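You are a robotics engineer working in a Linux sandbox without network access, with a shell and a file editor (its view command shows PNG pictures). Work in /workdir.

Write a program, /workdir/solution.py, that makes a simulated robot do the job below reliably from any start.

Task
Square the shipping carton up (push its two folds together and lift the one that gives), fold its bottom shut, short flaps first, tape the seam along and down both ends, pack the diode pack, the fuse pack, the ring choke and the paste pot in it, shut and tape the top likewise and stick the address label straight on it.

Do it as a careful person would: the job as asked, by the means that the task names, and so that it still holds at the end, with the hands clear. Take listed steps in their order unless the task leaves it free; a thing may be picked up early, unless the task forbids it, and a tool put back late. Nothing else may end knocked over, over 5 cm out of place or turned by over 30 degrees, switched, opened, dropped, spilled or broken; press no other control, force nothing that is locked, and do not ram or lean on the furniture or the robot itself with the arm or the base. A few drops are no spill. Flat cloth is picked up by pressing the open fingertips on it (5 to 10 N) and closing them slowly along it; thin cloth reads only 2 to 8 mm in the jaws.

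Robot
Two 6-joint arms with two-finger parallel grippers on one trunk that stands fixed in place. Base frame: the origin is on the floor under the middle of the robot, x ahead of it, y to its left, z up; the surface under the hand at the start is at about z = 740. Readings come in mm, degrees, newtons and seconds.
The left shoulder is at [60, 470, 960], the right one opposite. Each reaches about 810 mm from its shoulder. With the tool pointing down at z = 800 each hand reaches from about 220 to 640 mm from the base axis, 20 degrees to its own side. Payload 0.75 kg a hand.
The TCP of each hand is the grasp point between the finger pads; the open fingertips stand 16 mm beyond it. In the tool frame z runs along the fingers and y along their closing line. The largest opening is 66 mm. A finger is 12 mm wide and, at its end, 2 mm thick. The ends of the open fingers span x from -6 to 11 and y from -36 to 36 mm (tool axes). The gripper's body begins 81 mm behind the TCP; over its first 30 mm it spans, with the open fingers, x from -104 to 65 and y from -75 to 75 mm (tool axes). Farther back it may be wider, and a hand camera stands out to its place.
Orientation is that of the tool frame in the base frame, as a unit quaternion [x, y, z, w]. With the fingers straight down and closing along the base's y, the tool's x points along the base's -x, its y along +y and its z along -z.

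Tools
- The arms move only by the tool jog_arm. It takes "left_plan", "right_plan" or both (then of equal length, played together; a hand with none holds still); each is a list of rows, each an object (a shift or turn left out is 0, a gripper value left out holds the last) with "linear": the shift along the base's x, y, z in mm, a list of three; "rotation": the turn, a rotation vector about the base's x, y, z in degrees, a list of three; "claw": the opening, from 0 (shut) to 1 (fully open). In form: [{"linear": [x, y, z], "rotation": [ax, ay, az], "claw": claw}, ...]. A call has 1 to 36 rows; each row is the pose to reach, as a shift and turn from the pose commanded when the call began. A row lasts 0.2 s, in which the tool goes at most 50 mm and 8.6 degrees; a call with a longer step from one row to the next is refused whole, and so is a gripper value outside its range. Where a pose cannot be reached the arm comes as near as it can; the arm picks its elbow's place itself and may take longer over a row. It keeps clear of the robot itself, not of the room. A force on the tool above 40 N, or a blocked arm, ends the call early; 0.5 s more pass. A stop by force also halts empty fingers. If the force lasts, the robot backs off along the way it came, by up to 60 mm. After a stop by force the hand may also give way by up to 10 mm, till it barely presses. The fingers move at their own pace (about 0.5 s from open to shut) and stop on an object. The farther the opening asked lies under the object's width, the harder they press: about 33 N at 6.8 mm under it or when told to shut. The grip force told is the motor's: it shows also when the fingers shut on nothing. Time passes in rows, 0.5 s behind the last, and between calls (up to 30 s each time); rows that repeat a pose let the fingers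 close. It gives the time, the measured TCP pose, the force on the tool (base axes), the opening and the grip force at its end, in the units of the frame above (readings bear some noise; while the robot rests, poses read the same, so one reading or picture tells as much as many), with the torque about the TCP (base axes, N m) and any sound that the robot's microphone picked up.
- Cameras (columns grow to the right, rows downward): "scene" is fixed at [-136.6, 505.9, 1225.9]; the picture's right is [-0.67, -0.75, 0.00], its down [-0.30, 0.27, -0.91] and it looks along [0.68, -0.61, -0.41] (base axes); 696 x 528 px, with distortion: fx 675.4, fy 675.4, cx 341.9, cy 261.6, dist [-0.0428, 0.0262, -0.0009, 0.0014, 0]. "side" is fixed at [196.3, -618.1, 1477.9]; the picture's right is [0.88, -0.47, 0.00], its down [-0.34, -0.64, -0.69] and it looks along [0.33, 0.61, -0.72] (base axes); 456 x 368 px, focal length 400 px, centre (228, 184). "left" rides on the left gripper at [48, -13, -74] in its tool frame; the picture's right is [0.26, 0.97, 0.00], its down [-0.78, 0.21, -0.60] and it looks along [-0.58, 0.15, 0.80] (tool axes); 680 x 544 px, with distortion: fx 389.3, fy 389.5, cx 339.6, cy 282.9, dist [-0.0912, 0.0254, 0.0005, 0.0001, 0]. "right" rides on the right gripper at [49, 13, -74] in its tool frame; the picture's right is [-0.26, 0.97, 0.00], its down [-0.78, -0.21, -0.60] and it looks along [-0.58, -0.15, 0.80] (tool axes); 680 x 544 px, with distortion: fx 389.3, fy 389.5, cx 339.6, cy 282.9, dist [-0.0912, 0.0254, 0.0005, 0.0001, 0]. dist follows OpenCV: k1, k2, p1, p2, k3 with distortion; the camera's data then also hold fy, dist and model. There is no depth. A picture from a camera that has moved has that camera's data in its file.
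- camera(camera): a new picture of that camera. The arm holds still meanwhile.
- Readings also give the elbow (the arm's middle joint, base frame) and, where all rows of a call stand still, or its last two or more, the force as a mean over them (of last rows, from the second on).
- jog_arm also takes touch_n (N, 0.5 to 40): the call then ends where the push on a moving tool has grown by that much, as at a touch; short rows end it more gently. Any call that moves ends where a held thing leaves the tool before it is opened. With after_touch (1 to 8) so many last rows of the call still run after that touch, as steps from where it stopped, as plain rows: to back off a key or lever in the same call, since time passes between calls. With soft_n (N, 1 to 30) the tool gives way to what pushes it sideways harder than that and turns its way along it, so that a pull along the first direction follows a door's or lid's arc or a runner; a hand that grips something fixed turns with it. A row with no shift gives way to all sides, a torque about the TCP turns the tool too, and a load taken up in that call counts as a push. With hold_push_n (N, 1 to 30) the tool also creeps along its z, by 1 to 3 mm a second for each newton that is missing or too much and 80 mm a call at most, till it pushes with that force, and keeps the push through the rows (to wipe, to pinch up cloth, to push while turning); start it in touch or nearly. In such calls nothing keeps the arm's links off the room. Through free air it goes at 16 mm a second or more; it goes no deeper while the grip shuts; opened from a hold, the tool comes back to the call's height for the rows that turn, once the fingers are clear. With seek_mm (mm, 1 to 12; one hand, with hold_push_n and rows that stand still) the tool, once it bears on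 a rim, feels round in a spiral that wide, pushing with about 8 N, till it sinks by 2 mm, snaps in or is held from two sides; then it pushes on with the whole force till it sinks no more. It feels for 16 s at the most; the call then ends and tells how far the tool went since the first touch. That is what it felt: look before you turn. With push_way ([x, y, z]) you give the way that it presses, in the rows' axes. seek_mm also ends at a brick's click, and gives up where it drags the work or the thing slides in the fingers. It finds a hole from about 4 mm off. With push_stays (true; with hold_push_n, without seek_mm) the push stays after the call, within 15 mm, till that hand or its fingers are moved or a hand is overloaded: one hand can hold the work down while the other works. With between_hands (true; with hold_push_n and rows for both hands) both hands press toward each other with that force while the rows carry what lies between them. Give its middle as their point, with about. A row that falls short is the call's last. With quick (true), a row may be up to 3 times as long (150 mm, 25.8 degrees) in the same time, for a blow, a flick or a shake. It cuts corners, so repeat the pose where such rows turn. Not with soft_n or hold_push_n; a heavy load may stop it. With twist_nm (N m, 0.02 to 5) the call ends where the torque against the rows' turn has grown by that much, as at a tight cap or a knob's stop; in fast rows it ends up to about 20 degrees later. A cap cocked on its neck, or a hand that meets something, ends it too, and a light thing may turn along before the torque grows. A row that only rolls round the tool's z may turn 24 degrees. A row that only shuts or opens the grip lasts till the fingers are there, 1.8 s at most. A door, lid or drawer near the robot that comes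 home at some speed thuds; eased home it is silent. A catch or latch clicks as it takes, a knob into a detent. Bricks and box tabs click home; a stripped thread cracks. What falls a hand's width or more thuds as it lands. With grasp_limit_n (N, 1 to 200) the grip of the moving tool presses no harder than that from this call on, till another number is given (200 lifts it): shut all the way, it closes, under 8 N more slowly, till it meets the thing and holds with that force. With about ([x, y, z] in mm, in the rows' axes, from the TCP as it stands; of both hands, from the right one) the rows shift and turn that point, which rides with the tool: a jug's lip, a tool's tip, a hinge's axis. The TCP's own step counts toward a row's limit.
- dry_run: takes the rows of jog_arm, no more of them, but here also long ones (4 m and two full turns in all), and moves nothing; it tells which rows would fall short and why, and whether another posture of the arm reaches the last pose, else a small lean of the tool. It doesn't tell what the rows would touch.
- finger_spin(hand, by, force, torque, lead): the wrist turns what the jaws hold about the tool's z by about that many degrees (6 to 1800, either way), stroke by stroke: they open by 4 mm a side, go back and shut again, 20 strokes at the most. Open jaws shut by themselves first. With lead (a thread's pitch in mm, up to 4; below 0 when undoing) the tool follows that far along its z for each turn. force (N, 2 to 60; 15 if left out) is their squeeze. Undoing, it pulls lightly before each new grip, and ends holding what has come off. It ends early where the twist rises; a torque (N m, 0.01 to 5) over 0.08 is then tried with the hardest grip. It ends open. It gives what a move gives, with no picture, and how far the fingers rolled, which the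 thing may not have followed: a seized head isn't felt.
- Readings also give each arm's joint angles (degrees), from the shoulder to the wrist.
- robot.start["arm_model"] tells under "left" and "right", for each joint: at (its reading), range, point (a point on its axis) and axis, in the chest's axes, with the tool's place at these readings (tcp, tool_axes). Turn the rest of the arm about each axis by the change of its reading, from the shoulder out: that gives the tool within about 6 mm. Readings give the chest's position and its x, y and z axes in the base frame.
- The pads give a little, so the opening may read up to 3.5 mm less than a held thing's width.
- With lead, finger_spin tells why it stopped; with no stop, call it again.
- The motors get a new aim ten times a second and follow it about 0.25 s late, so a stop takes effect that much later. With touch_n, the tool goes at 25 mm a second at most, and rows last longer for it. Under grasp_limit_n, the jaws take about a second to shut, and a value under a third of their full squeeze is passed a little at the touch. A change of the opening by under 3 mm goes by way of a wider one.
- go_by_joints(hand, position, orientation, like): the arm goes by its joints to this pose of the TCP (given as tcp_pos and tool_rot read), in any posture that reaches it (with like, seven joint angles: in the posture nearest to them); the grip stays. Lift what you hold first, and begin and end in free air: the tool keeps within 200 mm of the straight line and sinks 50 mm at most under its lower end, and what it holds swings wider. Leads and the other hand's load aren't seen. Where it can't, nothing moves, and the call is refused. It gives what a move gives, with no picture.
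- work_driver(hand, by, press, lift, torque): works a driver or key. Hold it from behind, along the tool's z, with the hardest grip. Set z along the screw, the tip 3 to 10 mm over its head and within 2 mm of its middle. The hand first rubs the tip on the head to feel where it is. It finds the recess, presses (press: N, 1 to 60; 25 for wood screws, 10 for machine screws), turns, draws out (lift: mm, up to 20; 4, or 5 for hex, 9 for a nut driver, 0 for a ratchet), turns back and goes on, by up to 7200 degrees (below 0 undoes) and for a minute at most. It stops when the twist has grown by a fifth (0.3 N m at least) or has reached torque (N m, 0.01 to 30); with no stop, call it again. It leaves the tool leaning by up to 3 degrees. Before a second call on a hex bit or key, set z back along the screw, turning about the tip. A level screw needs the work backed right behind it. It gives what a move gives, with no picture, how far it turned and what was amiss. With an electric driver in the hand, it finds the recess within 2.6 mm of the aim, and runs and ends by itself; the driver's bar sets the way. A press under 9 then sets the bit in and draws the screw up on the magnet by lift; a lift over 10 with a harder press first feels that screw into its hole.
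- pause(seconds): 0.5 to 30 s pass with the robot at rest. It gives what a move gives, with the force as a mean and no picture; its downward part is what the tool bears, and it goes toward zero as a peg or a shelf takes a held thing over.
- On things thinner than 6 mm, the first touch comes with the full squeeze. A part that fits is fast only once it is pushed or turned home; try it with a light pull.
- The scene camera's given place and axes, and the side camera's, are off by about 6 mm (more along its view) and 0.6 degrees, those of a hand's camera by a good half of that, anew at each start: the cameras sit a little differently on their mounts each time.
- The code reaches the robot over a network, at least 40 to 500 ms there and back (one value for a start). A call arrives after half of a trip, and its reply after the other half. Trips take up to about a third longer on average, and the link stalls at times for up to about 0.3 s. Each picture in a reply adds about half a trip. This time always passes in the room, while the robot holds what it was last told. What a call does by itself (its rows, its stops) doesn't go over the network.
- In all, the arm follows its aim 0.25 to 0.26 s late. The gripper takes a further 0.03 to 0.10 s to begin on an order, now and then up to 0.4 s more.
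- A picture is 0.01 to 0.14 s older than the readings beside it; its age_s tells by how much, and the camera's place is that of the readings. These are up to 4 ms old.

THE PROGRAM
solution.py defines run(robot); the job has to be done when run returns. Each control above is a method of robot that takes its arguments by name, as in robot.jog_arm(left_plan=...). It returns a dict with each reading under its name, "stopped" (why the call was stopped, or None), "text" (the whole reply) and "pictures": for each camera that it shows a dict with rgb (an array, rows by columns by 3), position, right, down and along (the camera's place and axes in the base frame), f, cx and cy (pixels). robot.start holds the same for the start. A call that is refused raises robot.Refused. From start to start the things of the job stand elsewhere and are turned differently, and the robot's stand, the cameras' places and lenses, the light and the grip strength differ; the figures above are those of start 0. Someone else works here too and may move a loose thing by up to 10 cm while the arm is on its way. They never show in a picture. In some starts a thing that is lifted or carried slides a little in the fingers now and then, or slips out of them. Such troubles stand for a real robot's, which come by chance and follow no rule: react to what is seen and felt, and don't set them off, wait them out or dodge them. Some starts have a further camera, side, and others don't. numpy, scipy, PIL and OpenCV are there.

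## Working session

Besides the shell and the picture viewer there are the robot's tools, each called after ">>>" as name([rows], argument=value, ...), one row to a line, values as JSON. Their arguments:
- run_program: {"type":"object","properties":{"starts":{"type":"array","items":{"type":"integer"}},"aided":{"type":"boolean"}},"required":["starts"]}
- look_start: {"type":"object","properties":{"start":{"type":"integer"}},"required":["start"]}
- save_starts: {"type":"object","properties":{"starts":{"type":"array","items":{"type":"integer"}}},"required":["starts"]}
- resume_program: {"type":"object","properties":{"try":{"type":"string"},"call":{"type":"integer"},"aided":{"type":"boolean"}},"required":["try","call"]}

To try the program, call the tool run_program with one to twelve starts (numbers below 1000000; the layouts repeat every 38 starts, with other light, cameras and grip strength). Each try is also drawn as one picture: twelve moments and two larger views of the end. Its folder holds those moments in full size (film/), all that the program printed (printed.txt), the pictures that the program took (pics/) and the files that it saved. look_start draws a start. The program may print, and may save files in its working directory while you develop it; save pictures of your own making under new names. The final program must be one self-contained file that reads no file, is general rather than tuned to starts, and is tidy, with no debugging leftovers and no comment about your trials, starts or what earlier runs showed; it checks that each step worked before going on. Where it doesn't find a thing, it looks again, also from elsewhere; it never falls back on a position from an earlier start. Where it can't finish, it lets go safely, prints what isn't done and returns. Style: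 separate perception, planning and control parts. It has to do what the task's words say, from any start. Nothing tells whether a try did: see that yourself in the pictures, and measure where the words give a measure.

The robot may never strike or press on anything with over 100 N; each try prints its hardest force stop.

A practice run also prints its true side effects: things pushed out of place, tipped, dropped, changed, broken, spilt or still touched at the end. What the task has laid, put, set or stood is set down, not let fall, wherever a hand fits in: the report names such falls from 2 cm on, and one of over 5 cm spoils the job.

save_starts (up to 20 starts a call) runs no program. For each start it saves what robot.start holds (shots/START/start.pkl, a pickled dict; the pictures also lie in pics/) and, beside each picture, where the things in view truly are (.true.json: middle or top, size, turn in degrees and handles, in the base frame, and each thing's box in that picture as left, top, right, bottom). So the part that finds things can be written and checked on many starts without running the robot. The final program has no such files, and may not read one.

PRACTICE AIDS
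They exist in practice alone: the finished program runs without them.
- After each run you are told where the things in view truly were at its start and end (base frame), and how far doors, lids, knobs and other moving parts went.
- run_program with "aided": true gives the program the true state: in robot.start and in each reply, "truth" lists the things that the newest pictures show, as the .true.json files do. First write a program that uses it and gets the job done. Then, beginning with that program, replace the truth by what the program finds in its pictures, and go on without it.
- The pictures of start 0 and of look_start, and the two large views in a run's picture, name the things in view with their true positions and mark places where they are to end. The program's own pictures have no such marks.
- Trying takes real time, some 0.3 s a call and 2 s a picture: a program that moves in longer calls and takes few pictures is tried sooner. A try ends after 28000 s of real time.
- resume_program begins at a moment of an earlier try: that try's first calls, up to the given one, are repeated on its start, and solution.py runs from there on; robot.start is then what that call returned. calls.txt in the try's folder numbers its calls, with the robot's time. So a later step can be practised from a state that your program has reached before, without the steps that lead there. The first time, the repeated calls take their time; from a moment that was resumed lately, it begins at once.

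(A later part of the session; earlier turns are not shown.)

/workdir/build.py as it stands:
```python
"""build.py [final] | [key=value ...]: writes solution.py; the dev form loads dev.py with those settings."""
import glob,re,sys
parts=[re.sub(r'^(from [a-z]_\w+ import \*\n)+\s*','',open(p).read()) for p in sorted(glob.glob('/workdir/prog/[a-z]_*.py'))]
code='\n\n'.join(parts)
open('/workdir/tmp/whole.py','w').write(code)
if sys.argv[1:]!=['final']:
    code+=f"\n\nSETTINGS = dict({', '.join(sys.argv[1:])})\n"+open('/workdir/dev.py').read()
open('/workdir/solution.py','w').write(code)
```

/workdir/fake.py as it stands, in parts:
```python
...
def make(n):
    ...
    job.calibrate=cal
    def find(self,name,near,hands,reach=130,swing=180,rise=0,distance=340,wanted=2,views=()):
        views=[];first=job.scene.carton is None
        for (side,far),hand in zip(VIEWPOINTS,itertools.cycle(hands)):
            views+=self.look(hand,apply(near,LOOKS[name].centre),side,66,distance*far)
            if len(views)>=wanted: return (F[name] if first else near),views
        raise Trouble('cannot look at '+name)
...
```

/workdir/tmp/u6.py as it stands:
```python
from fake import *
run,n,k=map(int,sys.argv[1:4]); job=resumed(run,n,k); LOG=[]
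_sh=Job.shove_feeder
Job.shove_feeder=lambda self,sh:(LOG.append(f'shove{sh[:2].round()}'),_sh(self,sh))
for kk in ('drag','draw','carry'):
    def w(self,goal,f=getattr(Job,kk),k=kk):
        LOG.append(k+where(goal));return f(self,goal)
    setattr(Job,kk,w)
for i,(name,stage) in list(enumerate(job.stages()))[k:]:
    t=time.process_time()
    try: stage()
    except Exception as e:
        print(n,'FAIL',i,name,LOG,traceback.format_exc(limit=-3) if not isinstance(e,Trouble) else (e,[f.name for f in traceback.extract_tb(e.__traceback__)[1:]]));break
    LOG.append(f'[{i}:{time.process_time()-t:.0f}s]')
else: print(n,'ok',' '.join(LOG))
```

```bash
cd /workdir && sed -i 's/wanted=2,views=()):/wanted=2,side=0):/; s/for (side,far),hand in zip(VIEWPOINTS/for (aside,far),hand in zip(VIEWPOINTS/; s/centre),side,66/centre),side+aside,66/' fake.py && python build.py final; for s in 18 28 4 5 20 26 7 9 14 19 21; do echo $s; done | xargs -P2 -I{} timeout 500 ./py tmp/u6.py 74 {} 5 | cut -c1-330; python build.py tries=3
```

```text
18 ok draw(356,-108,-90) [5:6s] draw(380,-108,-90) [6:1s] draw(420,-170,-0) [7:1s] [8:1s] carry(420,-170,-0) carry(420,-170,180) [9:7s] draw(424,-232,0) [10:1s] [11:1s] [12:1s] [13:1s] draw(430,-132,-55) [14:3s] draw(432,-182,-5) [15:2s] [16:1s] carry(430,-130,-25) [17:3s] shove[ 11. -66.] [18:0s]
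28 ok draw(320,-168,-90) [5:9s] draw(332,-156,-90) [6:2s] draw(420,-170,-0) [7:1s] [8:1s] carry(420,-170,-0) carry(420,-170,180) [9:5s] draw(460,-184,0) [10:1s] [11:1s] [12:1s] [13:1s] draw(454,-120,-60) [14:3s] draw(432,-182,-5) [15:2s] [16:1s] carry(430,-130,-25) [17:3s] shove[   8. -125.] [18:0s]
5 ok draw(430,-106,-86) [5:3s] [6:0s] draw(470,-170,-10) [7:1s] [8:2s] carry(470,-170,-10) carry(470,-170,170) [9:4s] draw(472,-232,-10) [10:2s] [11:1s] [12:1s] [13:1s] draw(468,-108,-65) [14:3s] draw(420,-170,-0) [15:1s] [16:2s] carry(444,-94,-15) [17:2s] carry(484,-146,-0) shove[ 18. -63.] shove[ 18. -63.] [18:3s]
4 ok draw(320,-168,-90) [5:8s] [6:0s] draw(420,-170,-0) [7:1s] [8:1s] carry(420,-170,-0) carry(420,-170,180) [9:5s] draw(460,-184,0) [10:1s] [11:1s] [12:1s] [13:1s] draw(454,-120,-60) [14:3s] draw(432,-182,-5) [15:2s] [16:1s] carry(430,-130,-25) [17:4s] shove[ -9. -60.] [18:0s]
20 ok draw(356,-192,-90) [5:6s] draw(368,-132,-90) [6:2s] draw(420,-170,-0) [7:1s] [8:1s] carry(420,-170,-0) carry(420,-170,180) [9:5s] draw(424,-232,0) [10:2s] [11:1s] [12:1s] [13:1s] draw(430,-132,-55) [14:3s] draw(432,-182,-5) [15:2s] [16:1s] carry(430,-130,-25) [17:3s] shove[ 12. -71.] [18:0s]
26 ok draw(430,12,-95) [5:11s] [6:0s] draw(420,-170,0) [7:1s] [8:1s] carry(420,-170,0) carry(420,-170,-180) [9:6s] draw(424,-232,-0) [10:1s] [11:1s] [12:1s] [13:1s] draw(430,-132,-55) [14:2s] draw(432,-182,-5) [15:1s] [16:1s] carry(430,-130,-25) [17:3s] [18:0s]
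7 ok draw(428,12,-95) [5:6s] [6:0s] draw(420,-170,0) [7:1s] [8:1s] carry(420,-170,0) carry(420,-170,-180) [9:4s] draw(424,-232,0) [10:1s] [11:1s] [12:1s] [13:1s] draw(430,-132,-55) [14:3s] draw(432,-182,-5) [15:1s] [16:1s] carry(430,-130,-25) [17:3s] [18:0s]
9 ok draw(428,-0,-90) [5:6s] [6:0s] draw(420,-170,-0) [7:1s] [8:1s] carry(420,-170,-0) carry(420,-170,180) [9:6s] draw(460,-172,0) [10:1s] [11:1s] [12:0s] [13:1s] draw(454,-120,-60) [14:2s] draw(432,-182,-5) [15:1s] [16:1s] carry(430,-130,-25) [17:3s] [18:0s]
14 ok draw(395,-75,-109) [5:6s] draw(392,-72,-100) [6:2s] draw(420,-170,0) [7:1s] [8:1s] carry(420,-170,0) carry(420,-170,-180) [9:6s] draw(460,-196,20) [10:2s] [11:1s] [12:1s] [13:1s] draw(454,-120,-60) [14:2s] draw(432,-182,-5) [15:1s] [16:2s] carry(430,-130,-25) [17:3s] [18:0s]
19 ok draw(428,-48,-105) [5:8s] draw(430,-48,-100) [6:2s] draw(420,-170,-0) [7:1s] [8:1s] carry(420,-170,-0) carry(420,-170,180) [9:4s] draw(460,-196,20) [10:1s] [11:1s] [12:1s] [13:1s] draw(454,-120,-60) [14:3s] draw(432,-182,-5) [15:2s] [16:2s] carry(430,-130,-25) [17:4s] shove[ 16. -63.] [18:0s]
21 ok draw(430,-69,-81) [5:6s] [6:0s] draw(420,-170,0) [7:1s] [8:2s] carry(420,-170,0) carry(420,-170,-180) [9:5s] draw(424,-232,0) [10:2s] [11:1s] [12:1s] [13:1s] draw(430,-132,-55) [14:3s] draw(432,-182,-5) [15:1s] [16:1s] carry(430,-130,-25) [17:3s] [18:0s]
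```

>>> run_program(starts=[4,9,28,7,18,5,25,16], aided=true)

```text
start 4: the program ran to its end; ended at 465 s after 196 calls; force stops 0; side effects: none; picture: runs/075_start4/film.png
truly, at the start (base frame, mm): shipping carton middle [447.0, -115.0, 742.0], turned -86.0 degrees; diode pack middle [558.0, 207.0, 759.0], turned -90.0 degrees; shipping carton inside top [408.0, -118.0, 813.0], turned -86.0 degrees; fuse pack middle [558.0, 110.0, 760.0], turned -90.0 degrees; ring choke middle [482.0, 210.0, 756.0], turned -90.0 degrees; paste pot middle [482.0, 115.0, 760.0], turned -90.0 degrees; address label middle [323.0, 167.0, 815.0], turned -84.0 degrees; label feeder middle [348.0, 170.0, 777.0], turned -84.0 degrees; goods tray middle [520.0, 165.0, 746.0], turned -90.0 degrees; shipping carton left bottom flap middle [368.0, -90.0, 748.0], turned to 0.0 degrees (shut 90.0, open 0.0); shipping carton front bottom flap middle [366.0, -121.0, 742.0], turned to 0.0 degrees (shut 90.0, open 0.0); shipping carton back bottom flap middle [375.0, -260.0, 751.0], turned to 0.0 degrees (shut 90.0, open 0.0); shipping carton left wall middle [445.0, -85.0, 748.0], turned to 2.0 degrees (shut 90.0, open 0.0); shipping carton right bottom flap middle [381.0, -290.0, 744.0], turned to -0.0 degrees (shut 90.0, open 0.0); shipping carton back wall middle [457.0, -255.0, 751.0], turned to 178.0 degrees (shut 90.0, open 0.0); shipping carton left top flap middle [523.0, -80.0, 748.0], turned to 0.0 degrees (shut 90.0, open 0.0)
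truly, at the end (base frame, mm): shipping carton middle [447.0, -115.0, 742.0], turned -86.0 degrees; diode pack middle [558.0, 207.0, 759.0], turned -90.0 degrees; shipping carton inside top [408.0, -118.0, 813.0], turned -86.0 degrees; fuse pack middle [558.0, 110.0, 760.0], turned -90.0 degrees; ring choke middle [482.0, 210.0, 756.0], turned -90.0 degrees; paste pot middle [482.0, 115.0, 760.0], turned -90.0 degrees; address label middle [323.0, 167.0, 815.0], turned -84.0 degrees; shipping carton right bottom flap middle [381.0, -290.0, 744.0], turned to -0.0 degrees (shut 90.0, open 0.0); shipping carton back bottom flap middle [375.0, -260.0, 751.0], turned to 0.0 degrees (shut 90.0, open 0.0); shipping carton right wall middle [459.0, -285.0, 744.0], turned to 2.0 degrees (shut 90.0, open 0.0); label feeder middle [348.0, 170.0, 777.0], turned -84.0 degrees; shipping carton back wall middle [457.0, -255.0, 751.0], turned to 178.0 degrees (shut 90.0, open 0.0); red tape gun middle [440.0, -532.0, 769.0], turned -19.0 degrees; shipping carton right top flap middle [536.0, -280.0, 744.0], turned to -0.0 degrees (shut 90.0, open 0.0); shipping carton back top flap middle [538.0, -249.0, 751.0], turned to 0.0 degrees (shut 90.0, open 0.0); shipping carton front bottom flap middle [366.0, -121.0, 742.0], turned to 0.0 degrees (shut 90.0, open 0.0)
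truly, parts that move: shipping carton left bottom flap turns from 90 (shut) to 0 (open) degrees: 0 at the start, 0 to 0 on the way, 0 at the end; shipping carton front bottom flap turns from 90 (shut) to 0 (open) degrees: 0 at the start, 0 to 0 on the way, 0 at the end; shipping carton back bottom flap turns from 90 (shut) to 0 (open) degrees: 0 at the start, 0 to 0 on the way, 0 at the end; shipping carton left wall turns from 90 (shut) to 0 (open) degrees: 2 at the start, 2 to 2 on the way, 2 at the end; shipping carton right bottom flap turns from 90 (shut) to 0 (open) degrees: -0 at the start, -0 to -0 on the way, -0 at the end; shipping carton back wall turns from 90 (shut) to 0 (open) degrees: 178 at the start, 178 to 178 on the way, 178 at the end; shipping carton left top flap turns from 90 (shut) to 0 (open) degrees: 0 at the start, 0 to 0 on the way, 0 at the end; shipping carton right wall turns from 90 (shut) to 0 (open) degrees: 2 at the start, 2 to 2 on the way, 2 at the end

start 9: the program ran to its end; ended at 444 s after 194 calls; force stops 0; side effects: parcel paste is still touched; picture: runs/075_start9/film.png
truly, at the start (base frame, mm): shipping carton middle [477.0, -53.0, 742.0], turned -90.0 degrees; diode pack middle [532.0, 250.0, 759.0], turned -2.0 degrees; shipping carton inside top [437.0, -53.0, 813.0], turned -90.0 degrees; fuse pack middle [629.0, 246.0, 760.0], turned -2.0 degrees; ring choke middle [525.0, 174.0, 756.0], turned -2.0 degrees; paste pot middle [620.0, 170.0, 760.0], turned -2.0 degrees; address label middle [352.0, 260.0, 815.0], turned -92.0 degrees; label feeder middle [378.0, 259.0, 777.0], turned -92.0 degrees; shipping carton back bottom flap middle [396.0, -193.0, 751.0], turned to 0.0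 degrees (shut 90.0, open 0.0); shipping carton front bottom flap middle [395.0, -53.0, 742.0], turned to 0.0 degrees (shut 90.0, open 0.0); shipping carton left bottom flap middle [399.0, -23.0, 748.0], turned to 0.0 degrees (shut 90.0, open 0.0); shipping carton right bottom flap middle [400.0, -223.0, 744.0], turned to -0.0 degrees (shut 90.0, open 0.0); goods tray middle [572.0, 210.0, 746.0], turned -2.0 degrees; shipping carton back wall middle [477.0, -193.0, 751.0], turned to 178.0 degrees (shut 90.0, open 0.0); shipping carton left wall middle [477.0, -23.0, 748.0], turned to 2.0 degrees (shut 90.0, open 0.0); shipping carton right wall middle [478.0, -223.0, 744.0], turned to 2.0 degrees (shut 90.0, open 0.0)
truly, at the end (base frame, mm): shipping carton middle [477.0, -53.0, 742.0], turned -90.0 degrees; diode pack middle [532.0, 250.0, 759.0], turned -2.0 degrees; shipping carton inside top [437.0, -53.0, 813.0], turned -90.0 degrees; fuse pack middle [629.0, 246.0, 760.0], turned -2.0 degrees; ring choke middle [525.0, 174.0, 756.0], turned -2.0 degrees; paste pot middle [296.0, -94.0, 805.0], turned -17.0 degrees; address label middle [352.0, 260.0, 815.0], turned -92.0 degrees; shipping carton front bottom flap middle [395.0, -53.0, 742.0], turned to 0.0 degrees (shut 90.0, open 0.0); shipping carton left bottom flap middle [399.0, -23.0, 748.0], turned to 0.0 degrees (shut 90.0, open 0.0); shipping carton back bottom flap middle [396.0, -193.0, 751.0], turned to 0.0 degrees (shut 90.0, open 0.0); shipping carton right bottom flap middle [400.0, -223.0, 744.0], turned to -0.0 degrees (shut 90.0, open 0.0); shipping carton left wall middle [477.0, -23.0, 748.0], turned to 2.0 degrees (shut 90.0, open 0.0); shipping carton back wall middle [477.0, -193.0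, 751.0], turned to 178.0 degrees (shut 90.0, open 0.0); shipping carton right wall middle [478.0, -223.0, 744.0], turned to 2.0 degrees (shut 90.0, open 0.0); label feeder middle [378.0, 259.0, 777.0], turned -92.0 degrees; shipping carton front top flap middle [558.0, -52.0, 742.0], turned to 0.0 degrees (shut 90.0, open 0.0)
truly, parts that move: shipping carton back bottom flap turns from 90 (shut) to 0 (open) degrees: 0 at the start, 0 to 0 on the way, 0 at the end; shipping carton front bottom flap turns from 90 (shut) to 0 (open) degrees: 0 at the start, 0 to 0 on the way, 0 at the end; shipping carton left bottom flap turns from 90 (shut) to 0 (open) degrees: 0 at the start, 0 to 0 on the way, 0 at the end; shipping carton right bottom flap turns from 90 (shut) to 0 (open) degrees: -0 at the start, -0 to -0 on the way, -0 at the end; shipping carton back wall turns from 90 (shut) to 0 (open) degrees: 178 at the start, 178 to 178 on the way, 178 at the end; shipping carton left wall turns from 90 (shut) to 0 (open) degrees: 2 at the start, 2 to 2 on the way, 2 at the end; shipping carton right wall turns from 90 (shut) to 0 (open) degrees: 2 at the start, 2 to 2 on the way, 2 at the end; shipping carton right top flap turns from 90 (shut) to 0 (open) degrees: -0 at the start, -0 to -0 on the way, -0 at the end

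start 28: the program ran to its end; ended at 755 s after 333 calls; force stops 1, the hardest at 40 N; side effects: none; picture: runs/075_start28/film.png
truly, at the start (base frame, mm): shipping carton middle [430.0, -131.0, 742.0], turned -82.0 degrees; diode pack middle [564.0, 170.0, 759.0], turned 82.0 degrees; shipping carton inside top [391.0, -136.0, 813.0], turned -82.0 degrees; fuse pack middle [577.0, 266.0, 760.0], turned 82.0 degrees; ring choke middle [639.0, 157.0, 756.0], turned 82.0 degrees; paste pot middle [652.0, 251.0, 760.0], turned 82.0 degrees; address label middle [373.0, 101.0, 815.0], turned -96.0 degrees; shipping carton left bottom flap middle [349.0, -111.0, 748.0], turned to 0.0 degrees (shut 90.0, open 0.0); shipping carton front bottom flap middle [350.0, -142.0, 742.0], turned to 0.0 degrees (shut 90.0, open 0.0); shipping carton left wall middle [426.0, -101.0, 748.0], turned to 2.0 degrees (shut 90.0, open 0.0); shipping carton back bottom flap middle [368.0, -280.0, 751.0], turned to 0.0 degrees (shut 90.0, open 0.0); shipping carton left top flap middle [503.0, -91.0, 748.0], turned to 0.0 degrees (shut 90.0, open 0.0); shipping carton back wall middle [449.0, -269.0, 751.0], turned to 178.0 degrees (shut 90.0, open 0.0); shipping carton right bottom flap middle [376.0, -310.0, 744.0], turned to -0.0 degrees (shut 90.0, open 0.0); shipping carton front top flap middle [511.0, -120.0, 742.0], turned to 0.0 degrees (shut 90.0, open 0.0); label feeder middle [399.0, 98.0, 777.0], turned -96.0 degrees
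truly, at the end (base frame, mm): shipping carton middle [430.0, -131.0, 742.0], turned -82.0 degrees; diode pack middle [564.0, 170.0, 759.0], turned 82.0 degrees; shipping carton inside top [391.0, -136.0, 813.0], turned -82.0 degrees; fuse pack middle [577.0, 266.0, 760.0], turned 82.0 degrees; ring choke middle [639.0, 157.0, 756.0], turned 82.0 degrees; paste pot middle [652.0, 251.0, 760.0], turned 82.0 degrees; address label middle [373.0, 101.0, 815.0], turned -96.0 degrees; shipping carton right bottom flap middle [376.0, -310.0, 744.0], turned to -0.0 degrees (shut 90.0, open 0.0); shipping carton back bottom flap middle [368.0, -280.0, 751.0], turned to 0.0 degrees (shut 90.0, open 0.0); shipping carton right wall middle [453.0, -299.0, 744.0], turned to 2.0 degrees (shut 90.0, open 0.0); shipping carton back wall middle [449.0, -269.0, 751.0], turned to 178.0 degrees (shut 90.0, open 0.0); red tape gun middle [431.0, -515.0, 769.0], turned -8.0 degrees; shipping carton right top flap middle [530.0, -289.0, 744.0], turned to -0.0 degrees (shut 90.0, open 0.0); shipping carton back top flap middle [530.0, -258.0, 751.0], turned to 0.0 degrees (shut 90.0, open 0.0); shipping carton front bottom flap middle [350.0, -142.0, 742.0], turned to 0.0 degrees (shut 90.0, open 0.0); label feeder middle [399.0, 98.0, 777.0], turned -96.0 degrees
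truly, parts that move: shipping carton left bottom flap turns from 90 (shut) to 0 (open) degrees: 0 at the start, 0 to 0 on the way, 0 at the end; shipping carton front bottom flap turns from 90 (shut) to 0 (open) degrees: 0 at the start, 0 to 0 on the way, 0 at the end; shipping carton left wall turns from 90 (shut) to 0 (open) degrees: 2 at the start, 2 to 2 on the way, 2 at the end; shipping carton back bottom flap turns from 90 (shut) to 0 (open) degrees: 0 at the start, 0 to 0 on the way, 0 at the end; shipping carton left top flap turns from 90 (shut) to 0 (open) degrees: 0 at the start, 0 to 0 on the way, 0 at the end; shipping carton back wall turns from 90 (shut) to 0 (open) degrees: 178 at the start, 178 to 178 on the way, 178 at the end; shipping carton right bottom flap turns from 90 (shut) to 0 (open) degrees: -0 at the start, -0 to -0 on the way, -0 at the end; shipping carton front top flap turns from 90 (shut) to 0 (open) degrees: 0 at the start, 0 to 0 on the way, 0 at the end

start 7: the program ran to its end; ended at 448 s after 200 calls; force stops 0; side effects: none; picture: runs/075_start7/film.png
truly, at the start (base frame, mm): shipping carton middle [467.0, -67.0, 742.0], turned -88.0 degrees; diode pack middle [575.0, 209.0, 759.0], turned 100.0 degrees; shipping carton inside top [427.0, -68.0, 813.0], turned -88.0 degrees; fuse pack middle [558.0, 305.0, 760.0], turned 100.0 degrees; ring choke middle [650.0, 219.0, 756.0], turned 100.0 degrees; paste pot middle [634.0, 313.0, 760.0], turned 100.0 degrees; address label middle [343.0, 219.0, 815.0], turned -92.0 degrees; label feeder middle [369.0, 219.0, 777.0], turned -92.0 degrees; goods tray middle [605.0, 257.0, 746.0], turned 100.0 degrees; shipping carton left bottom flap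 middle [389.0, -39.0, 748.0], turned to 0.0 degrees (shut 90.0, open 0.0); shipping carton front bottom flap middle [386.0, -70.0, 742.0], turned to 0.0 degrees (shut 90.0, open 0.0); shipping carton back bottom flap middle [391.0, -209.0, 751.0], turned to 0.0 degrees (shut 90.0, open 0.0); shipping carton left wall middle [466.0, -36.0, 748.0], turned to 2.0 degrees (shut 90.0, open 0.0); shipping carton back wall middle [472.0, -206.0, 751.0], turned to 178.0 degrees (shut 90.0, open 0.0); shipping carton left top flap middle [543.0, -34.0, 748.0], turned to 0.0 degrees (shut 90.0, open 0.0); shipping carton front top flap middle [548.0, -64.0, 742.0], turned to 0.0 degrees (shut 90.0, open 0.0)
truly, at the end (base frame, mm): shipping carton middle [467.0, -67.0, 742.0], turned -88.0 degrees; diode pack middle [575.0, 209.0, 759.0], turned 100.0 degrees; shipping carton inside top [427.0, -68.0, 813.0], turned -88.0 degrees; fuse pack middle [558.0, 305.0, 760.0], turned 100.0 degrees; ring choke middle [650.0, 219.0, 756.0], turned 100.0 degrees; paste pot middle [634.0, 313.0, 760.0], turned 100.0 degrees; address label middle [343.0, 219.0, 815.0], turned -92.0 degrees; label feeder middle [369.0, 219.0, 777.0], turned -92.0 degrees; shipping carton right bottom flap middle [396.0, -239.0, 744.0], turned to -0.0 degrees (shut 90.0, open 0.0); shipping carton back bottom flap middle [391.0, -209.0, 751.0], turned to 0.0 degrees (shut 90.0, open 0.0); shipping carton right wall middle [473.0, -237.0, 744.0], turned to 2.0 degrees (shut 90.0, open 0.0); shipping carton back wall middle [472.0, -206.0, 751.0], turned to 178.0 degrees (shut 90.0, open 0.0); shipping carton right top flap middle [551.0, -234.0, 744.0], turned to -0.0 degrees (shut 90.0, open 0.0);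 shipping carton back top flap middle [553.0, -203.0, 751.0], turned to 0.0 degrees (shut 90.0, open 0.0); red tape gun middle [587.0, -469.0, 769.0], turned 8.0 degrees; goods tray middle [605.0, 257.0, 746.0], turned 100.0 degrees
truly, parts that move: shipping carton left bottom flap turns from 90 (shut) to 0 (open) degrees: 0 at the start, 0 to 0 on the way, 0 at the end; shipping carton front bottom flap turns from 90 (shut) to 0 (open) degrees: 0 at the start, 0 to 0 on the way, 0 at the end; shipping carton back bottom flap turns from 90 (shut) to 0 (open) degrees: 0 at the start, 0 to 0 on the way, 0 at the end; shipping carton left wall turns from 90 (shut) to 0 (open) degrees: 2 at the start, 2 to 2 on the way, 2 at the end; shipping carton back wall turns from 90 (shut) to 0 (open) degrees: 178 at the start, 178 to 178 on the way, 178 at the end; shipping carton left top flap turns from 90 (shut) to 0 (open) degrees: 0 at the start, 0 to 0 on the way, 0 at the end; shipping carton front top flap turns from 90 (shut) to 0 (open) degrees: 0 at the start, 0 to 0 on the way, 0 at the end; shipping carton back top flap turns from 90 (shut) to 0 (open) degrees: 0 at the start, 0 to 0 on the way, 0 at the end

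start 18: the program ran to its end; ended at 622 s after 278 calls; force stops 1, the hardest at 40 N; side effects: none; picture: runs/075_start18/film.png
truly, at the start (base frame, mm): shipping carton middle [465.0, -71.0, 742.0], turned -81.0 degrees; diode pack middle [621.0, 198.0, 759.0], turned 100.0 degrees; shipping carton inside top [426.0, -77.0, 813.0], turned -81.0 degrees; fuse pack middle [604.0, 293.0, 760.0], turned 100.0 degrees; ring choke middle [696.0, 208.0, 756.0], turned 100.0 degrees; paste pot middle [680.0, 302.0, 760.0], turned 100.0 degrees; address label middle [342.0, 156.0, 815.0], turned -90.0 degrees; label feeder middle [368.0, 156.0, 777.0], turned -90.0 degrees; shipping carton left bottom flap middle [384.0, -53.0, 748.0], turned to 0.0 degrees (shut 90.0, open 0.0); shipping carton front bottom flap middle [384.0, -83.0, 742.0], turned to 0.0 degrees (shut 90.0, open 0.0); shipping carton left wall middle [460.0, -41.0, 748.0], turned to 2.0 degrees (shut 90.0, open 0.0); shipping carton back bottom flap middle [406.0, -221.0, 751.0], turned to 0.0 degrees (shut 90.0, open 0.0); shipping carton right bottom flap middle [415.0, -251.0, 744.0], turned to -0.0 degrees (shut 90.0, open 0.0); shipping carton left top flap middle [536.0, -29.0, 748.0], turned to 0.0 degrees (shut 90.0, open 0.0); shipping carton back wall middle [486.0, -209.0, 751.0], turned to 178.0 degrees (shut 90.0, open 0.0); shipping carton front top flap middle [545.0, -58.0, 742.0], turned to 0.0 degrees (shut 90.0, open 0.0)
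truly, at the end (base frame, mm): diode pack middle [621.0, 198.0, 759.0], turned 100.0 degrees; shipping carton inside top [426.0, -77.0, 813.0], turned -81.0 degrees; fuse pack middle [604.0, 293.0, 760.0], turned 100.0 degrees; ring choke middle [696.0, 208.0, 756.0], turned 100.0 degrees; paste pot middle [680.0, 302.0, 760.0], turned 100.0 degrees; address label middle [342.0, 156.0, 815.0], turned -90.0 degrees; shipping carton right bottom flap middle [415.0, -251.0, 744.0], turned to -0.0 degrees (shut 90.0, open 0.0); red tape gun middle [472.0, -458.0, 769.0], turned -24.0 degrees; shipping carton back bottom flap middle [406.0, -221.0, 751.0], turned to 0.0 degrees (shut 90.0, open 0.0); label feeder middle [368.0, 156.0, 777.0], turned -90.0 degrees; shipping carton right wall middle [491.0, -239.0, 744.0], turned to 2.0 degrees (shut 90.0, open 0.0); shipping carton back wall middle [486.0, -209.0, 751.0], turned to 178.0 degrees (shut 90.0, open 0.0); shipping carton right top flap middle [568.0, -227.0, 744.0], turned to -0.0 degrees (shut 90.0, open 0.0); shipping carton back top flap middle [567.0, -196.0, 751.0], turned to 0.0 degrees (shut 90.0, open 0.0); shipping carton front bottom flap middle [384.0, -83.0, 742.0], turned to 0.0 degrees (shut 90.0, open 0.0); shipping carton left bottom flap middle [384.0, -53.0, 748.0], turned to 0.0 degrees (shut 90.0, open 0.0)
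truly, parts that move: shipping carton left bottom flap turns from 90 (shut) to 0 (open) degrees: 0 at the start, 0 to 0 on the way, 0 at the end; shipping carton front bottom flap turns from 90 (shut) to 0 (open) degrees: 0 at the start, 0 to 0 on the way, 0 at the end; shipping carton left wall turns from 90 (shut) to 0 (open) degrees: 2 at the start, 2 to 2 on the way, 2 at the end; shipping carton back bottom flap turns from 90 (shut) to 0 (open) degrees: 0 at the start, 0 to 0 on the way, 0 at the end; shipping carton right bottom flap turns from 90 (shut) to 0 (open) degrees: -0 at the start, -0 to -0 on the way, -0 at the end; shipping carton left top flap turns from 90 (shut) to 0 (open) degrees: 0 at the start, 0 to 0 on the way, 0 at the end; shipping carton back wall turns from 90 (shut) to 0 (open) degrees: 178 at the start, 178 to 178 on the way, 178 at the end; shipping carton front top flap turns from 90 (shut) to 0 (open) degrees: 0 at the start, 0 to 0 on the way, 0 at the end

start 5: the program ran to its end; ended at 458 s after 196 calls; force stops 0; side effects: none; picture: runs/075_start5/film.png
truly, at the start (base frame, mm): shipping carton middle [502.0, -166.0, 742.0], turned -112.0 degrees; diode pack middle [646.0, 193.0, 759.0], turned -86.0 degrees; shipping carton inside top [465.0, -151.0, 813.0], turned -112.0 degrees; fuse pack middle [653.0, 96.0, 760.0], turned -86.0 degrees; ring choke middle [570.0, 191.0, 756.0], turned -86.0 degrees; paste pot middle [577.0, 96.0, 760.0], turned -86.0 degrees; address label middle [392.0, 87.0, 815.0], turned -84.0 degrees; shipping carton front bottom flap middle [426.0, -135.0, 742.0], turned to 0.0 degrees (shut 90.0, open 0.0); shipping carton left bottom flap middle [441.0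, -109.0, 748.0], turned to 0.0 degrees (shut 90.0, open 0.0); shipping carton back bottom flap middle [374.0, -265.0, 751.0], turned to 0.0 degrees (shut 90.0, open 0.0); label feeder middle [418.0, 90.0, 777.0], turned -84.0 degrees; shipping carton right bottom flap middle [366.0, -294.0, 744.0], turned to -0.0 degrees (shut 90.0, open 0.0); shipping carton left wall middle [513.0, -138.0, 748.0], turned to 2.0 degrees (shut 90.0, open 0.0); shipping carton back wall middle [449.0, -296.0, 751.0], turned to 178.0 degrees (shut 90.0, open 0.0); shipping carton right wall middle [437.0, -324.0, 744.0], turned to 2.0 degrees (shut 90.0, open 0.0)
truly, at the end (base frame, mm): diode pack middle [646.0, 193.0, 759.0], turned -86.0 degrees; shipping carton inside top [465.0, -151.0, 813.0], turned -112.0 degrees; fuse pack middle [653.0, 96.0, 760.0], turned -86.0 degrees; ring choke middle [570.0, 191.0, 756.0], turned -86.0 degrees; paste pot middle [577.0, 96.0, 760.0], turned -86.0 degrees; address label middle [392.0, 87.0, 815.0], turned -84.0 degrees; shipping carton right bottom flap middle [366.0, -294.0, 744.0], turned to -0.0 degrees (shut 90.0, open 0.0); shipping carton back bottom flap middle [374.0, -265.0, 751.0], turned to 0.0 degrees (shut 90.0, open 0.0); shipping carton right wall middle [437.0, -324.0, 744.0], turned to 2.0 degrees (shut 90.0, open 0.0); shipping carton back wall middle [449.0, -296.0, 751.0], turned to 178.0 degrees (shut 90.0, open 0.0); shipping carton right top flap middle [509.0, -353.0, 744.0], turned to -0.0 degrees (shut 90.0, open 0.0); shipping carton back top flap middle [524.0, -326.0, 751.0], turned to 0.0 degrees (shut 90.0, open 0.0); shipping carton front bottom flap middle [426.0, -135.0, 742.0], turned to 0.0 degrees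 (shut 90.0, open 0.0); label feeder middle [418.0, 90.0, 777.0], turned -84.0 degrees; red tape gun middle [551.0, -527.0, 769.0], turned -10.0 degrees; shipping carton left bottom flap middle [441.0, -109.0, 748.0], turned to 0.0 degrees (shut 90.0, open 0.0)
truly, parts that move: shipping carton front bottom flap turns from 90 (shut) to 0 (open) degrees: 0 at the start, 0 to 0 on the way, 0 at the end; shipping carton left bottom flap turns from 90 (shut) to 0 (open) degrees: 0 at the start, 0 to 0 on the way, 0 at the end; shipping carton back bottom flap turns from 90 (shut) to 0 (open) degrees: 0 at the start, 0 to 0 on the way, 0 at the end; shipping carton right bottom flap turns from 90 (shut) to 0 (open) degrees: -0 at the start, -0 to -0 on the way, -0 at the end; shipping carton left wall turns from 90 (shut) to 0 (open) degrees: 2 at the start, 2 to 2 on the way, 2 at the end; shipping carton back wall turns from 90 (shut) to 0 (open) degrees: 178 at the start, 178 to 178 on the way, 178 at the end; shipping carton right wall turns from 90 (shut) to 0 (open) degrees: 2 at the start, 2 to 2 on the way, 2 at the end; shipping carton right top flap turns from 90 (shut) to 0 (open) degrees: -0 at the start, -0 to -0 on the way, -0 at the end

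start 25: the program ran to its end; ended at 499 s after 197 calls; force stops 0; side effects: none; picture: runs/075_start25/film.png
truly, at the start (base frame, mm): shipping carton middle [455.0, -60.0, 742.0], turned -87.0 degrees; diode pack middle [538.0, 130.0, 759.0], turned 94.0 degrees; shipping carton inside top [415.0, -62.0, 813.0], turned -87.0 degrees; fuse pack middle [532.0, 227.0, 760.0], turned 94.0 degrees; ring choke middle [614.0, 132.0, 756.0], turned 94.0 degrees; paste pot middle [608.0, 227.0, 760.0], turned 94.0 degrees; address label middle [348.0, 150.0, 815.0], turned -93.0 degrees; shipping carton back bottom flap middle [381.0, -204.0, 751.0], turned to 0.0 degrees (shut 90.0, open 0.0); shipping carton back wall middle [462.0, -200.0, 751.0], turned to 178.0 degrees (shut 90.0, open 0.0); shipping carton front bottom flap middle [373.0, -64.0, 742.0], turned to 0.0 degrees (shut 90.0, open 0.0); shipping carton left bottom flap middle [376.0, -34.0, 748.0], turned to 0.0 degrees (shut 90.0, open 0.0); shipping carton right bottom flap middle [386.0, -234.0, 744.0], turned to -0.0 degrees (shut 90.0, open 0.0); label feeder middle [374.0, 149.0, 777.0], turned -93.0 degrees; shipping carton left wall middle [453.0, -30.0, 748.0], turned to 2.0 degrees (shut 90.0, open 0.0); shipping carton back top flap middle [543.0, -196.0, 751.0], turned to 0.0 degrees (shut 90.0, open 0.0); shipping carton front top flap middle [536.0, -56.0, 742.0], turned to 0.0 degrees (shut 90.0, open 0.0)
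truly, at the end (base frame, mm): shipping carton middle [455.0, -60.0, 742.0], turned -87.0 degrees; diode pack middle [538.0, 130.0, 759.0], turned 94.0 degrees; shipping carton inside top [415.0, -62.0, 813.0], turned -87.0 degrees; fuse pack middle [532.0, 227.0, 760.0], turned 94.0 degrees; ring choke middle [614.0, 132.0, 756.0], turned 94.0 degrees; paste pot middle [608.0, 227.0, 760.0], turned 94.0 degrees; address label middle [348.0, 150.0, 815.0], turned -93.0 degrees; shipping carton right bottom flap middle [386.0, -234.0, 744.0], turned to -0.0 degrees (shut 90.0, open 0.0); shipping carton back bottom flap middle [381.0, -204.0, 751.0], turned to 0.0 degrees (shut 90.0, open 0.0); red tape gun middle [486.0, -480.0, 769.0], turned -3.0 degrees; label feeder middle [374.0, 149.0, 777.0], turned -93.0 degrees; shipping carton right wall middle [463.0, -230.0, 744.0], turned to 2.0 degrees (shut 90.0, open 0.0); shipping carton back wall middle [462.0, -200.0, 751.0], turned to 178.0 degrees (shut 90.0, open 0.0); shipping carton right top flap middle [541.0, -226.0, 744.0], turned to -0.0 degrees (shut 90.0, open 0.0); shipping carton back top flap middle [543.0, -196.0, 751.0], turned to 0.0 degrees (shut 90.0, open 0.0); shipping carton front bottom flap middle [373.0, -64.0, 742.0], turned to 0.0 degrees (shut 90.0, open 0.0)
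truly, parts that move: shipping carton back bottom flap turns from 90 (shut) to 0 (open) degrees: 0 at the start, 0 to 0 on the way, 0 at the end; shipping carton back wall turns from 90 (shut) to 0 (open) degrees: 178 at the start, 178 to 178 on the way, 178 at the end; shipping carton front bottom flap turns from 90 (shut) to 0 (open) degrees: 0 at the start, 0 to 0 on the way, 0 at the end; shipping carton left bottom flap turns from 90 (shut) to 0 (open) degrees: 0 at the start, 0 to 0 on the way, 0 at the end; shipping carton right bottom flap turns from 90 (shut) to 0 (open) degrees: -0 at the start, -0 to -0 on the way, -0 at the end; shipping carton left wall turns from 90 (shut) to 0 (open) degrees: 2 at the start, 2 to 2 on the way, 2 at the end; shipping carton back top flap turns from 90 (shut) to 0 (open) degrees: 0 at the start, 0 to 0 on the way, 0 at the end; shipping carton front top flap turns from 90 (shut) to 0 (open) degrees: 0 at the start, 0 to 0 on the way, 0 at the end

start 16: the program ran to its end; ended at 461 s after 200 calls; force stops 0; side effects: none; picture: runs/075_start16/film.png
truly, at the start (base frame, mm): shipping carton middle [497.0, -196.0, 742.0], turned -110.0 degrees; diode pack middle [552.0, 144.0, 759.0], turned 15.0 degrees; shipping carton inside top [459.0, -182.0, 813.0], turned -110.0 degrees; fuse pack middle [645.0, 169.0, 760.0], turned 15.0 degrees; ring choke middle [568.0, 69.0, 756.0], turned 15.0 degrees; paste pot middle [660.0, 94.0, 760.0], turned 15.0 degrees; address label middle [364.0, 50.0, 815.0], turned -90.0 degrees; shipping carton left bottom flap middle [434.0, -141.0, 748.0], turned to 0.0 degrees (shut 90.0, open 0.0); shipping carton front bottom flap middle [420.0, -168.0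, 742.0], turned to 0.0 degrees (shut 90.0, open 0.0); shipping carton back bottom flap middle [373.0, -300.0, 751.0], turned to 0.0 degrees (shut 90.0, open 0.0); shipping carton left wall middle [507.0, -168.0, 748.0], turned to 2.0 degrees (shut 90.0, open 0.0); shipping carton right bottom flap middle [366.0, -330.0, 744.0], turned to -0.0 degrees (shut 90.0, open 0.0); shipping carton back wall middle [449.0, -327.0, 751.0], turned to 178.0 degrees (shut 90.0, open 0.0); label feeder middle [390.0, 50.0, 777.0], turned -90.0 degrees; shipping carton right wall middle [439.0, -356.0, 744.0], turned to 2.0 degrees (shut 90.0, open 0.0); shipping carton left top flap middle [580.0, -194.0, 748.0], turned to 0.0 degrees (shut 90.0, open 0.0)
truly, at the end (base frame, mm): shipping carton middle [497.0, -196.0, 742.0], turned -110.0 degrees; diode pack middle [552.0, 144.0, 759.0], turned 15.0 degrees; shipping carton inside top [459.0, -182.0, 813.0], turned -110.0 degrees; fuse pack middle [645.0, 169.0, 760.0], turned 15.0 degrees; ring choke middle [568.0, 69.0, 756.0], turned 15.0 degrees; paste pot middle [660.0, 94.0, 760.0], turned 15.0 degrees; address label middle [364.0, 50.0, 815.0], turned -90.0 degrees; shipping carton right bottom flap middle [366.0, -330.0, 744.0], turned to -0.0 degrees (shut 90.0, open 0.0); shipping carton back bottom flap middle [373.0, -300.0, 751.0], turned to 0.0 degrees (shut 90.0, open 0.0); shipping carton right wall middle [439.0, -356.0, 744.0], turned to 2.0 degrees (shut 90.0, open 0.0); shipping carton back wall middle [449.0, -327.0, 751.0], turned to 178.0 degrees (shut 90.0, open 0.0); shipping carton right top flap middle [512.0, -382.0, 744.0], turned to -0.0 degrees (shut 90.0, open 0.0); shipping carton back top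 flap middle [526.0, -355.0, 751.0], turned to 0.0 degrees (shut 90.0, open 0.0); shipping carton front bottom flap middle [420.0, -168.0, 742.0], turned to 0.0 degrees (shut 90.0, open 0.0); red tape gun middle [490.0, -581.0, 769.0], turned 1.0 degrees; shipping carton left bottom flap middle [434.0, -141.0, 748.0], turned to 0.0 degrees (shut 90.0, open 0.0)
truly, parts that move: shipping carton left bottom flap turns from 90 (shut) to 0 (open) degrees: 0 at the start, 0 to 0 on the way, 0 at the end; shipping carton front bottom flap turns from 90 (shut) to 0 (open) degrees: 0 at the start, 0 to 0 on the way, 0 at the end; shipping carton back bottom flap turns from 90 (shut) to 0 (open) degrees: 0 at the start, 0 to 0 on the way, 0 at the end; shipping carton left wall turns from 90 (shut) to 0 (open) degrees: 2 at the start, 2 to 2 on the way, 2 at the end; shipping carton right bottom flap turns from 90 (shut) to 0 (open) degrees: -0 at the start, -0 to -0 on the way, -0 at the end; shipping carton back wall turns from 90 (shut) to 0 (open) degrees: 178 at the start, 178 to 178 on the way, 178 at the end; shipping carton right wall turns from 90 (shut) to 0 (open) degrees: 2 at the start, 2 to 2 on the way, 2 at the end; shipping carton left top flap turns from 90 (shut) to 0 (open) degrees: 0 at the start, 0 to 0 on the way, 0 at the end
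```

```bash
cd /workdir; for d in runs/075_*; do echo $d; grep -E "TROUBLE|FAILED|stopped|thud|HELD|POT" $d/out.txt | cut -c1-170; done; grep " gun " runs/075_start28/out.txt | cut -c1-150
```

```text
runs/075_start16
88 HELD  gun:[ 413 -564  959]y176t90 intool[-59  16 -42] M0.11 tool tilt 90.3 gap 15.4
145 HELD  gun:[ 414 -562  961]y-103t89 intool[-58  16 -40] M0.10 tool tilt 89.9 gap 15.7
TROUBLE the paste pot is out of reach @ 174 take>_t
TROUBLE the paste pot is out of reach @ 183 take>_t
TROUBLE the paste pot is out of reach @ 192 take>_t
192 FAILED ("Trouble(Trouble('the paste pot is out of reach'))", ['attempt'])
runs/075_start18
83 HELD  gun:[ 419 -447  960]y133t90 intool[-57  14 -40] M0.15 tool tilt 90.0 gap 15.1
118 !! ['stopped in row 1 (right hand): the force on the tool passed its limit at 40 N (the readings are from after the stop); the commanded pose is now the measured one'
TROUBLE stopped in row 1 (right hand): the force on the tool passed its limit at 40 N (the readings are from after the stop); the commanded pose is now the measured one @
162 HELD  gun:[ 420 -449  959]y76t90 intool[-57  13 -42] M0.11 tool tilt 90.0 gap 15.0
222 HELD  gun:[ 418 -451  958]y107t91 intool[-59  13 -40] M0.07 tool tilt 90.0 gap 15.1
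TROUBLE the paste pot is out of reach @ 252 take>_t
TROUBLE the paste pot is out of reach @ 261 take>_t
TROUBLE the paste pot is out of reach @ 270 take>_t
270 FAILED ("Trouble(Trouble('the paste pot is out of reach'))", ['attempt'])
runs/075_start25
84 HELD  gun:[ 430 -442  960]y37t90 intool[-57  22 -27] M0.07 tool tilt 90.2 gap 15.7
142 HELD  gun:[ 431 -443  959]y13t90 intool[-58  22 -27] M0.11 tool tilt 90.0 gap 15.3
TROUBLE the paste pot is out of reach @ 171 take>_t
TROUBLE the paste pot is out of reach @ 180 take>_t
TROUBLE the paste pot is out of reach @ 189 take>_t
189 FAILED ("Trouble(Trouble('the paste pot is out of reach'))", ['attempt'])
runs/075_start28
85 HELD  gun:[ 436 -513  959]y48t90 intool[-56  13 -42] M0.10 tool tilt 90.1 gap 15.2
148 HELD  gun:[ 436 -510  961]y159t90 intool[-53  14 -41] M0.06 tool tilt 90.0 gap 15.4
170 !! ['stopped in row 1 (right hand): the force on the tool passed its limit at 40 N (the readings are from after the stop); the commanded pose is now the measured one'
TROUBLE stopped in row 1 (right hand): the force on the tool passed its limit at 40 N (the readings are from after the stop); the commanded pose is now the measured one @
219 HELD  gun:[ 438 -512  959]y-76t90 intool[-55  14 -41] M0.08 tool tilt 89.8 gap 15.3
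278 HELD  gun:[ 436 -516  957]y34t90 intool[-57  13 -41] M0.09 tool tilt 89.9 gap 15.2
TROUBLE the paste pot is out of reach @ 307 take>_t
TROUBLE the paste pot is out of reach @ 316 take>_t
TROUBLE the paste pot is out of reach @ 325 take>_t
325 FAILED ("Trouble(Trouble('the paste pot is out of reach'))", ['attempt'])
runs/075_start4
85 HELD  gun:[ 478 -503  959]y-111t90 intool[-57  15 -30] M0.04 tool tilt 89.8 gap 15.6
142 HELD  gun:[ 473 -505  958]y154t90 intool[-57  15 -31] M0.11 tool tilt 90.1 gap 15.3
TROUBLE the paste pot is out of reach @ 170 take>_t
TROUBLE the paste pot is out of reach @ 179 take>_t
TROUBLE the paste pot is out of reach @ 188 take>_t
188 FAILED ("Trouble(Trouble('the paste pot is out of reach'))", ['attempt'])
runs/075_start5
85 HELD  gun:[ 466 -506  957]y-150t89 intool[-59  13 -36] M0.09 tool tilt 90.0 gap 15.4
141 HELD  gun:[ 465 -516  958]y175t89 intool[-57  13 -37] M0.05 tool tilt 90.0 gap 15.6
TROUBLE the paste pot is out of reach @ 170 take>_t
TROUBLE the paste pot is out of reach @ 179 take>_t
TROUBLE the paste pot is out of reach @ 188 take>_t
188 FAILED ("Trouble(Trouble('the paste pot is out of reach'))", ['attempt'])
runs/075_start7
82 HELD  gun:[ 450 -392  959]y175t90 intool[-57  21 -30] M0.07 tool tilt 90.2 gap 16.1
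143 HELD  gun:[ 451 -396  956]y-135t90 intool[-62  20 -30] M0.13 tool tilt 90.1 gap 15.6
TROUBLE the paste pot is out of reach @ 174 take>_t
TROUBLE the paste pot is out of reach @ 183 take>_t
TROUBLE the paste pot is out of reach @ 192 take>_t
192 FAILED ("Trouble(Trouble('the paste pot is out of reach'))", ['attempt'])
runs/075_start9
85 HELD  gun:[ 465 -388  958]y-176t90 intool[-59  25 -27] M0.11 tool tilt 89.9 gap 15.3
147 HELD  gun:[ 458 -390  959]y-127t90 intool[-58  25 -28] M0.10 tool tilt 90.1 gap 15.0
189 POT [286.5 -96.8 739.9] [293.0, -96.0, 755.0]
== 2 gun call 52 t0 real 222
55 gun [ 0.9 -0.2  0. ] 0.0 true centre in gun [-153.2   45.4    3.7] -11.0 0 -10.8
74 gun [-2.1  2.5 -3.5] 1.3 true centre in gun [-142.5   44.7    6.3] 140.0 90 -128.8
96 gun [-1.1  1.2  2.5] 0.0 true centre in gun [-142.6   44.9    6.6] 139.0 90 -130.0
112 gun [0.4 0.7 0. ] 0.5 true centre in gun [-153.2   46.     3.7] -11.0 0 -10.2
115 gun [0.2 0.  0. ] 0.0 true centre in gun [-153.5   45.9    3.7] -11.0 0 -10.2
135 gun [-0.5  0.5 -4.8] 1.3 true centre in gun [-142.8   45.1    6.7] 140.0 90 -128.8
159 gun [-0.5  0.6  2.2] 0.8 true centre in gun [-143.3   45.7    5.8] 140.0 90 -129.2
177 gun [0.6 2.9 0. ] 1.0 true centre in gun [-153.3   45.7    3.7] -10.0 0 -9.2
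185 gun [0.6 0.1 0. ] 0.0 true centre in gun [-153.9   45.6    3.7] -10.0 0 -9.2
207 gun [-2.3  2.7 -8.7] 2.5 true centre in gun [-142.9   45.2    6.8] 137.0 90 -132.5
230 gun [-0.2  0.2 -0.9] 0.2 true centre in gun [-143.7   46.1    6.7] 139.0 90 -130.3
244 gun [-2.3  2.4  0. ] 1.3 true centre in gun [-153.7   46.     3.7] -9.0 0 -8.0
247 gun [-0.1 -0.   0. ] 0.0 true centre in gun [-153.6   46.1    3.7] -9.0 0 -8.0
266 gun [-3.9  4.5  0.5] 2.5 true centre in gun [-142.    44.2    6. ] 141.0 90 -127.5
289 gun [0. 0. 0.] 0.0 true centre in gun [-142.4   44.7    6.9] 139.0 90 -130.0
304 gun [4.3 1.3 0. ] 0.5 true centre in gun [-153.4   45.7    3.7] -8.0 0 -7.5
```

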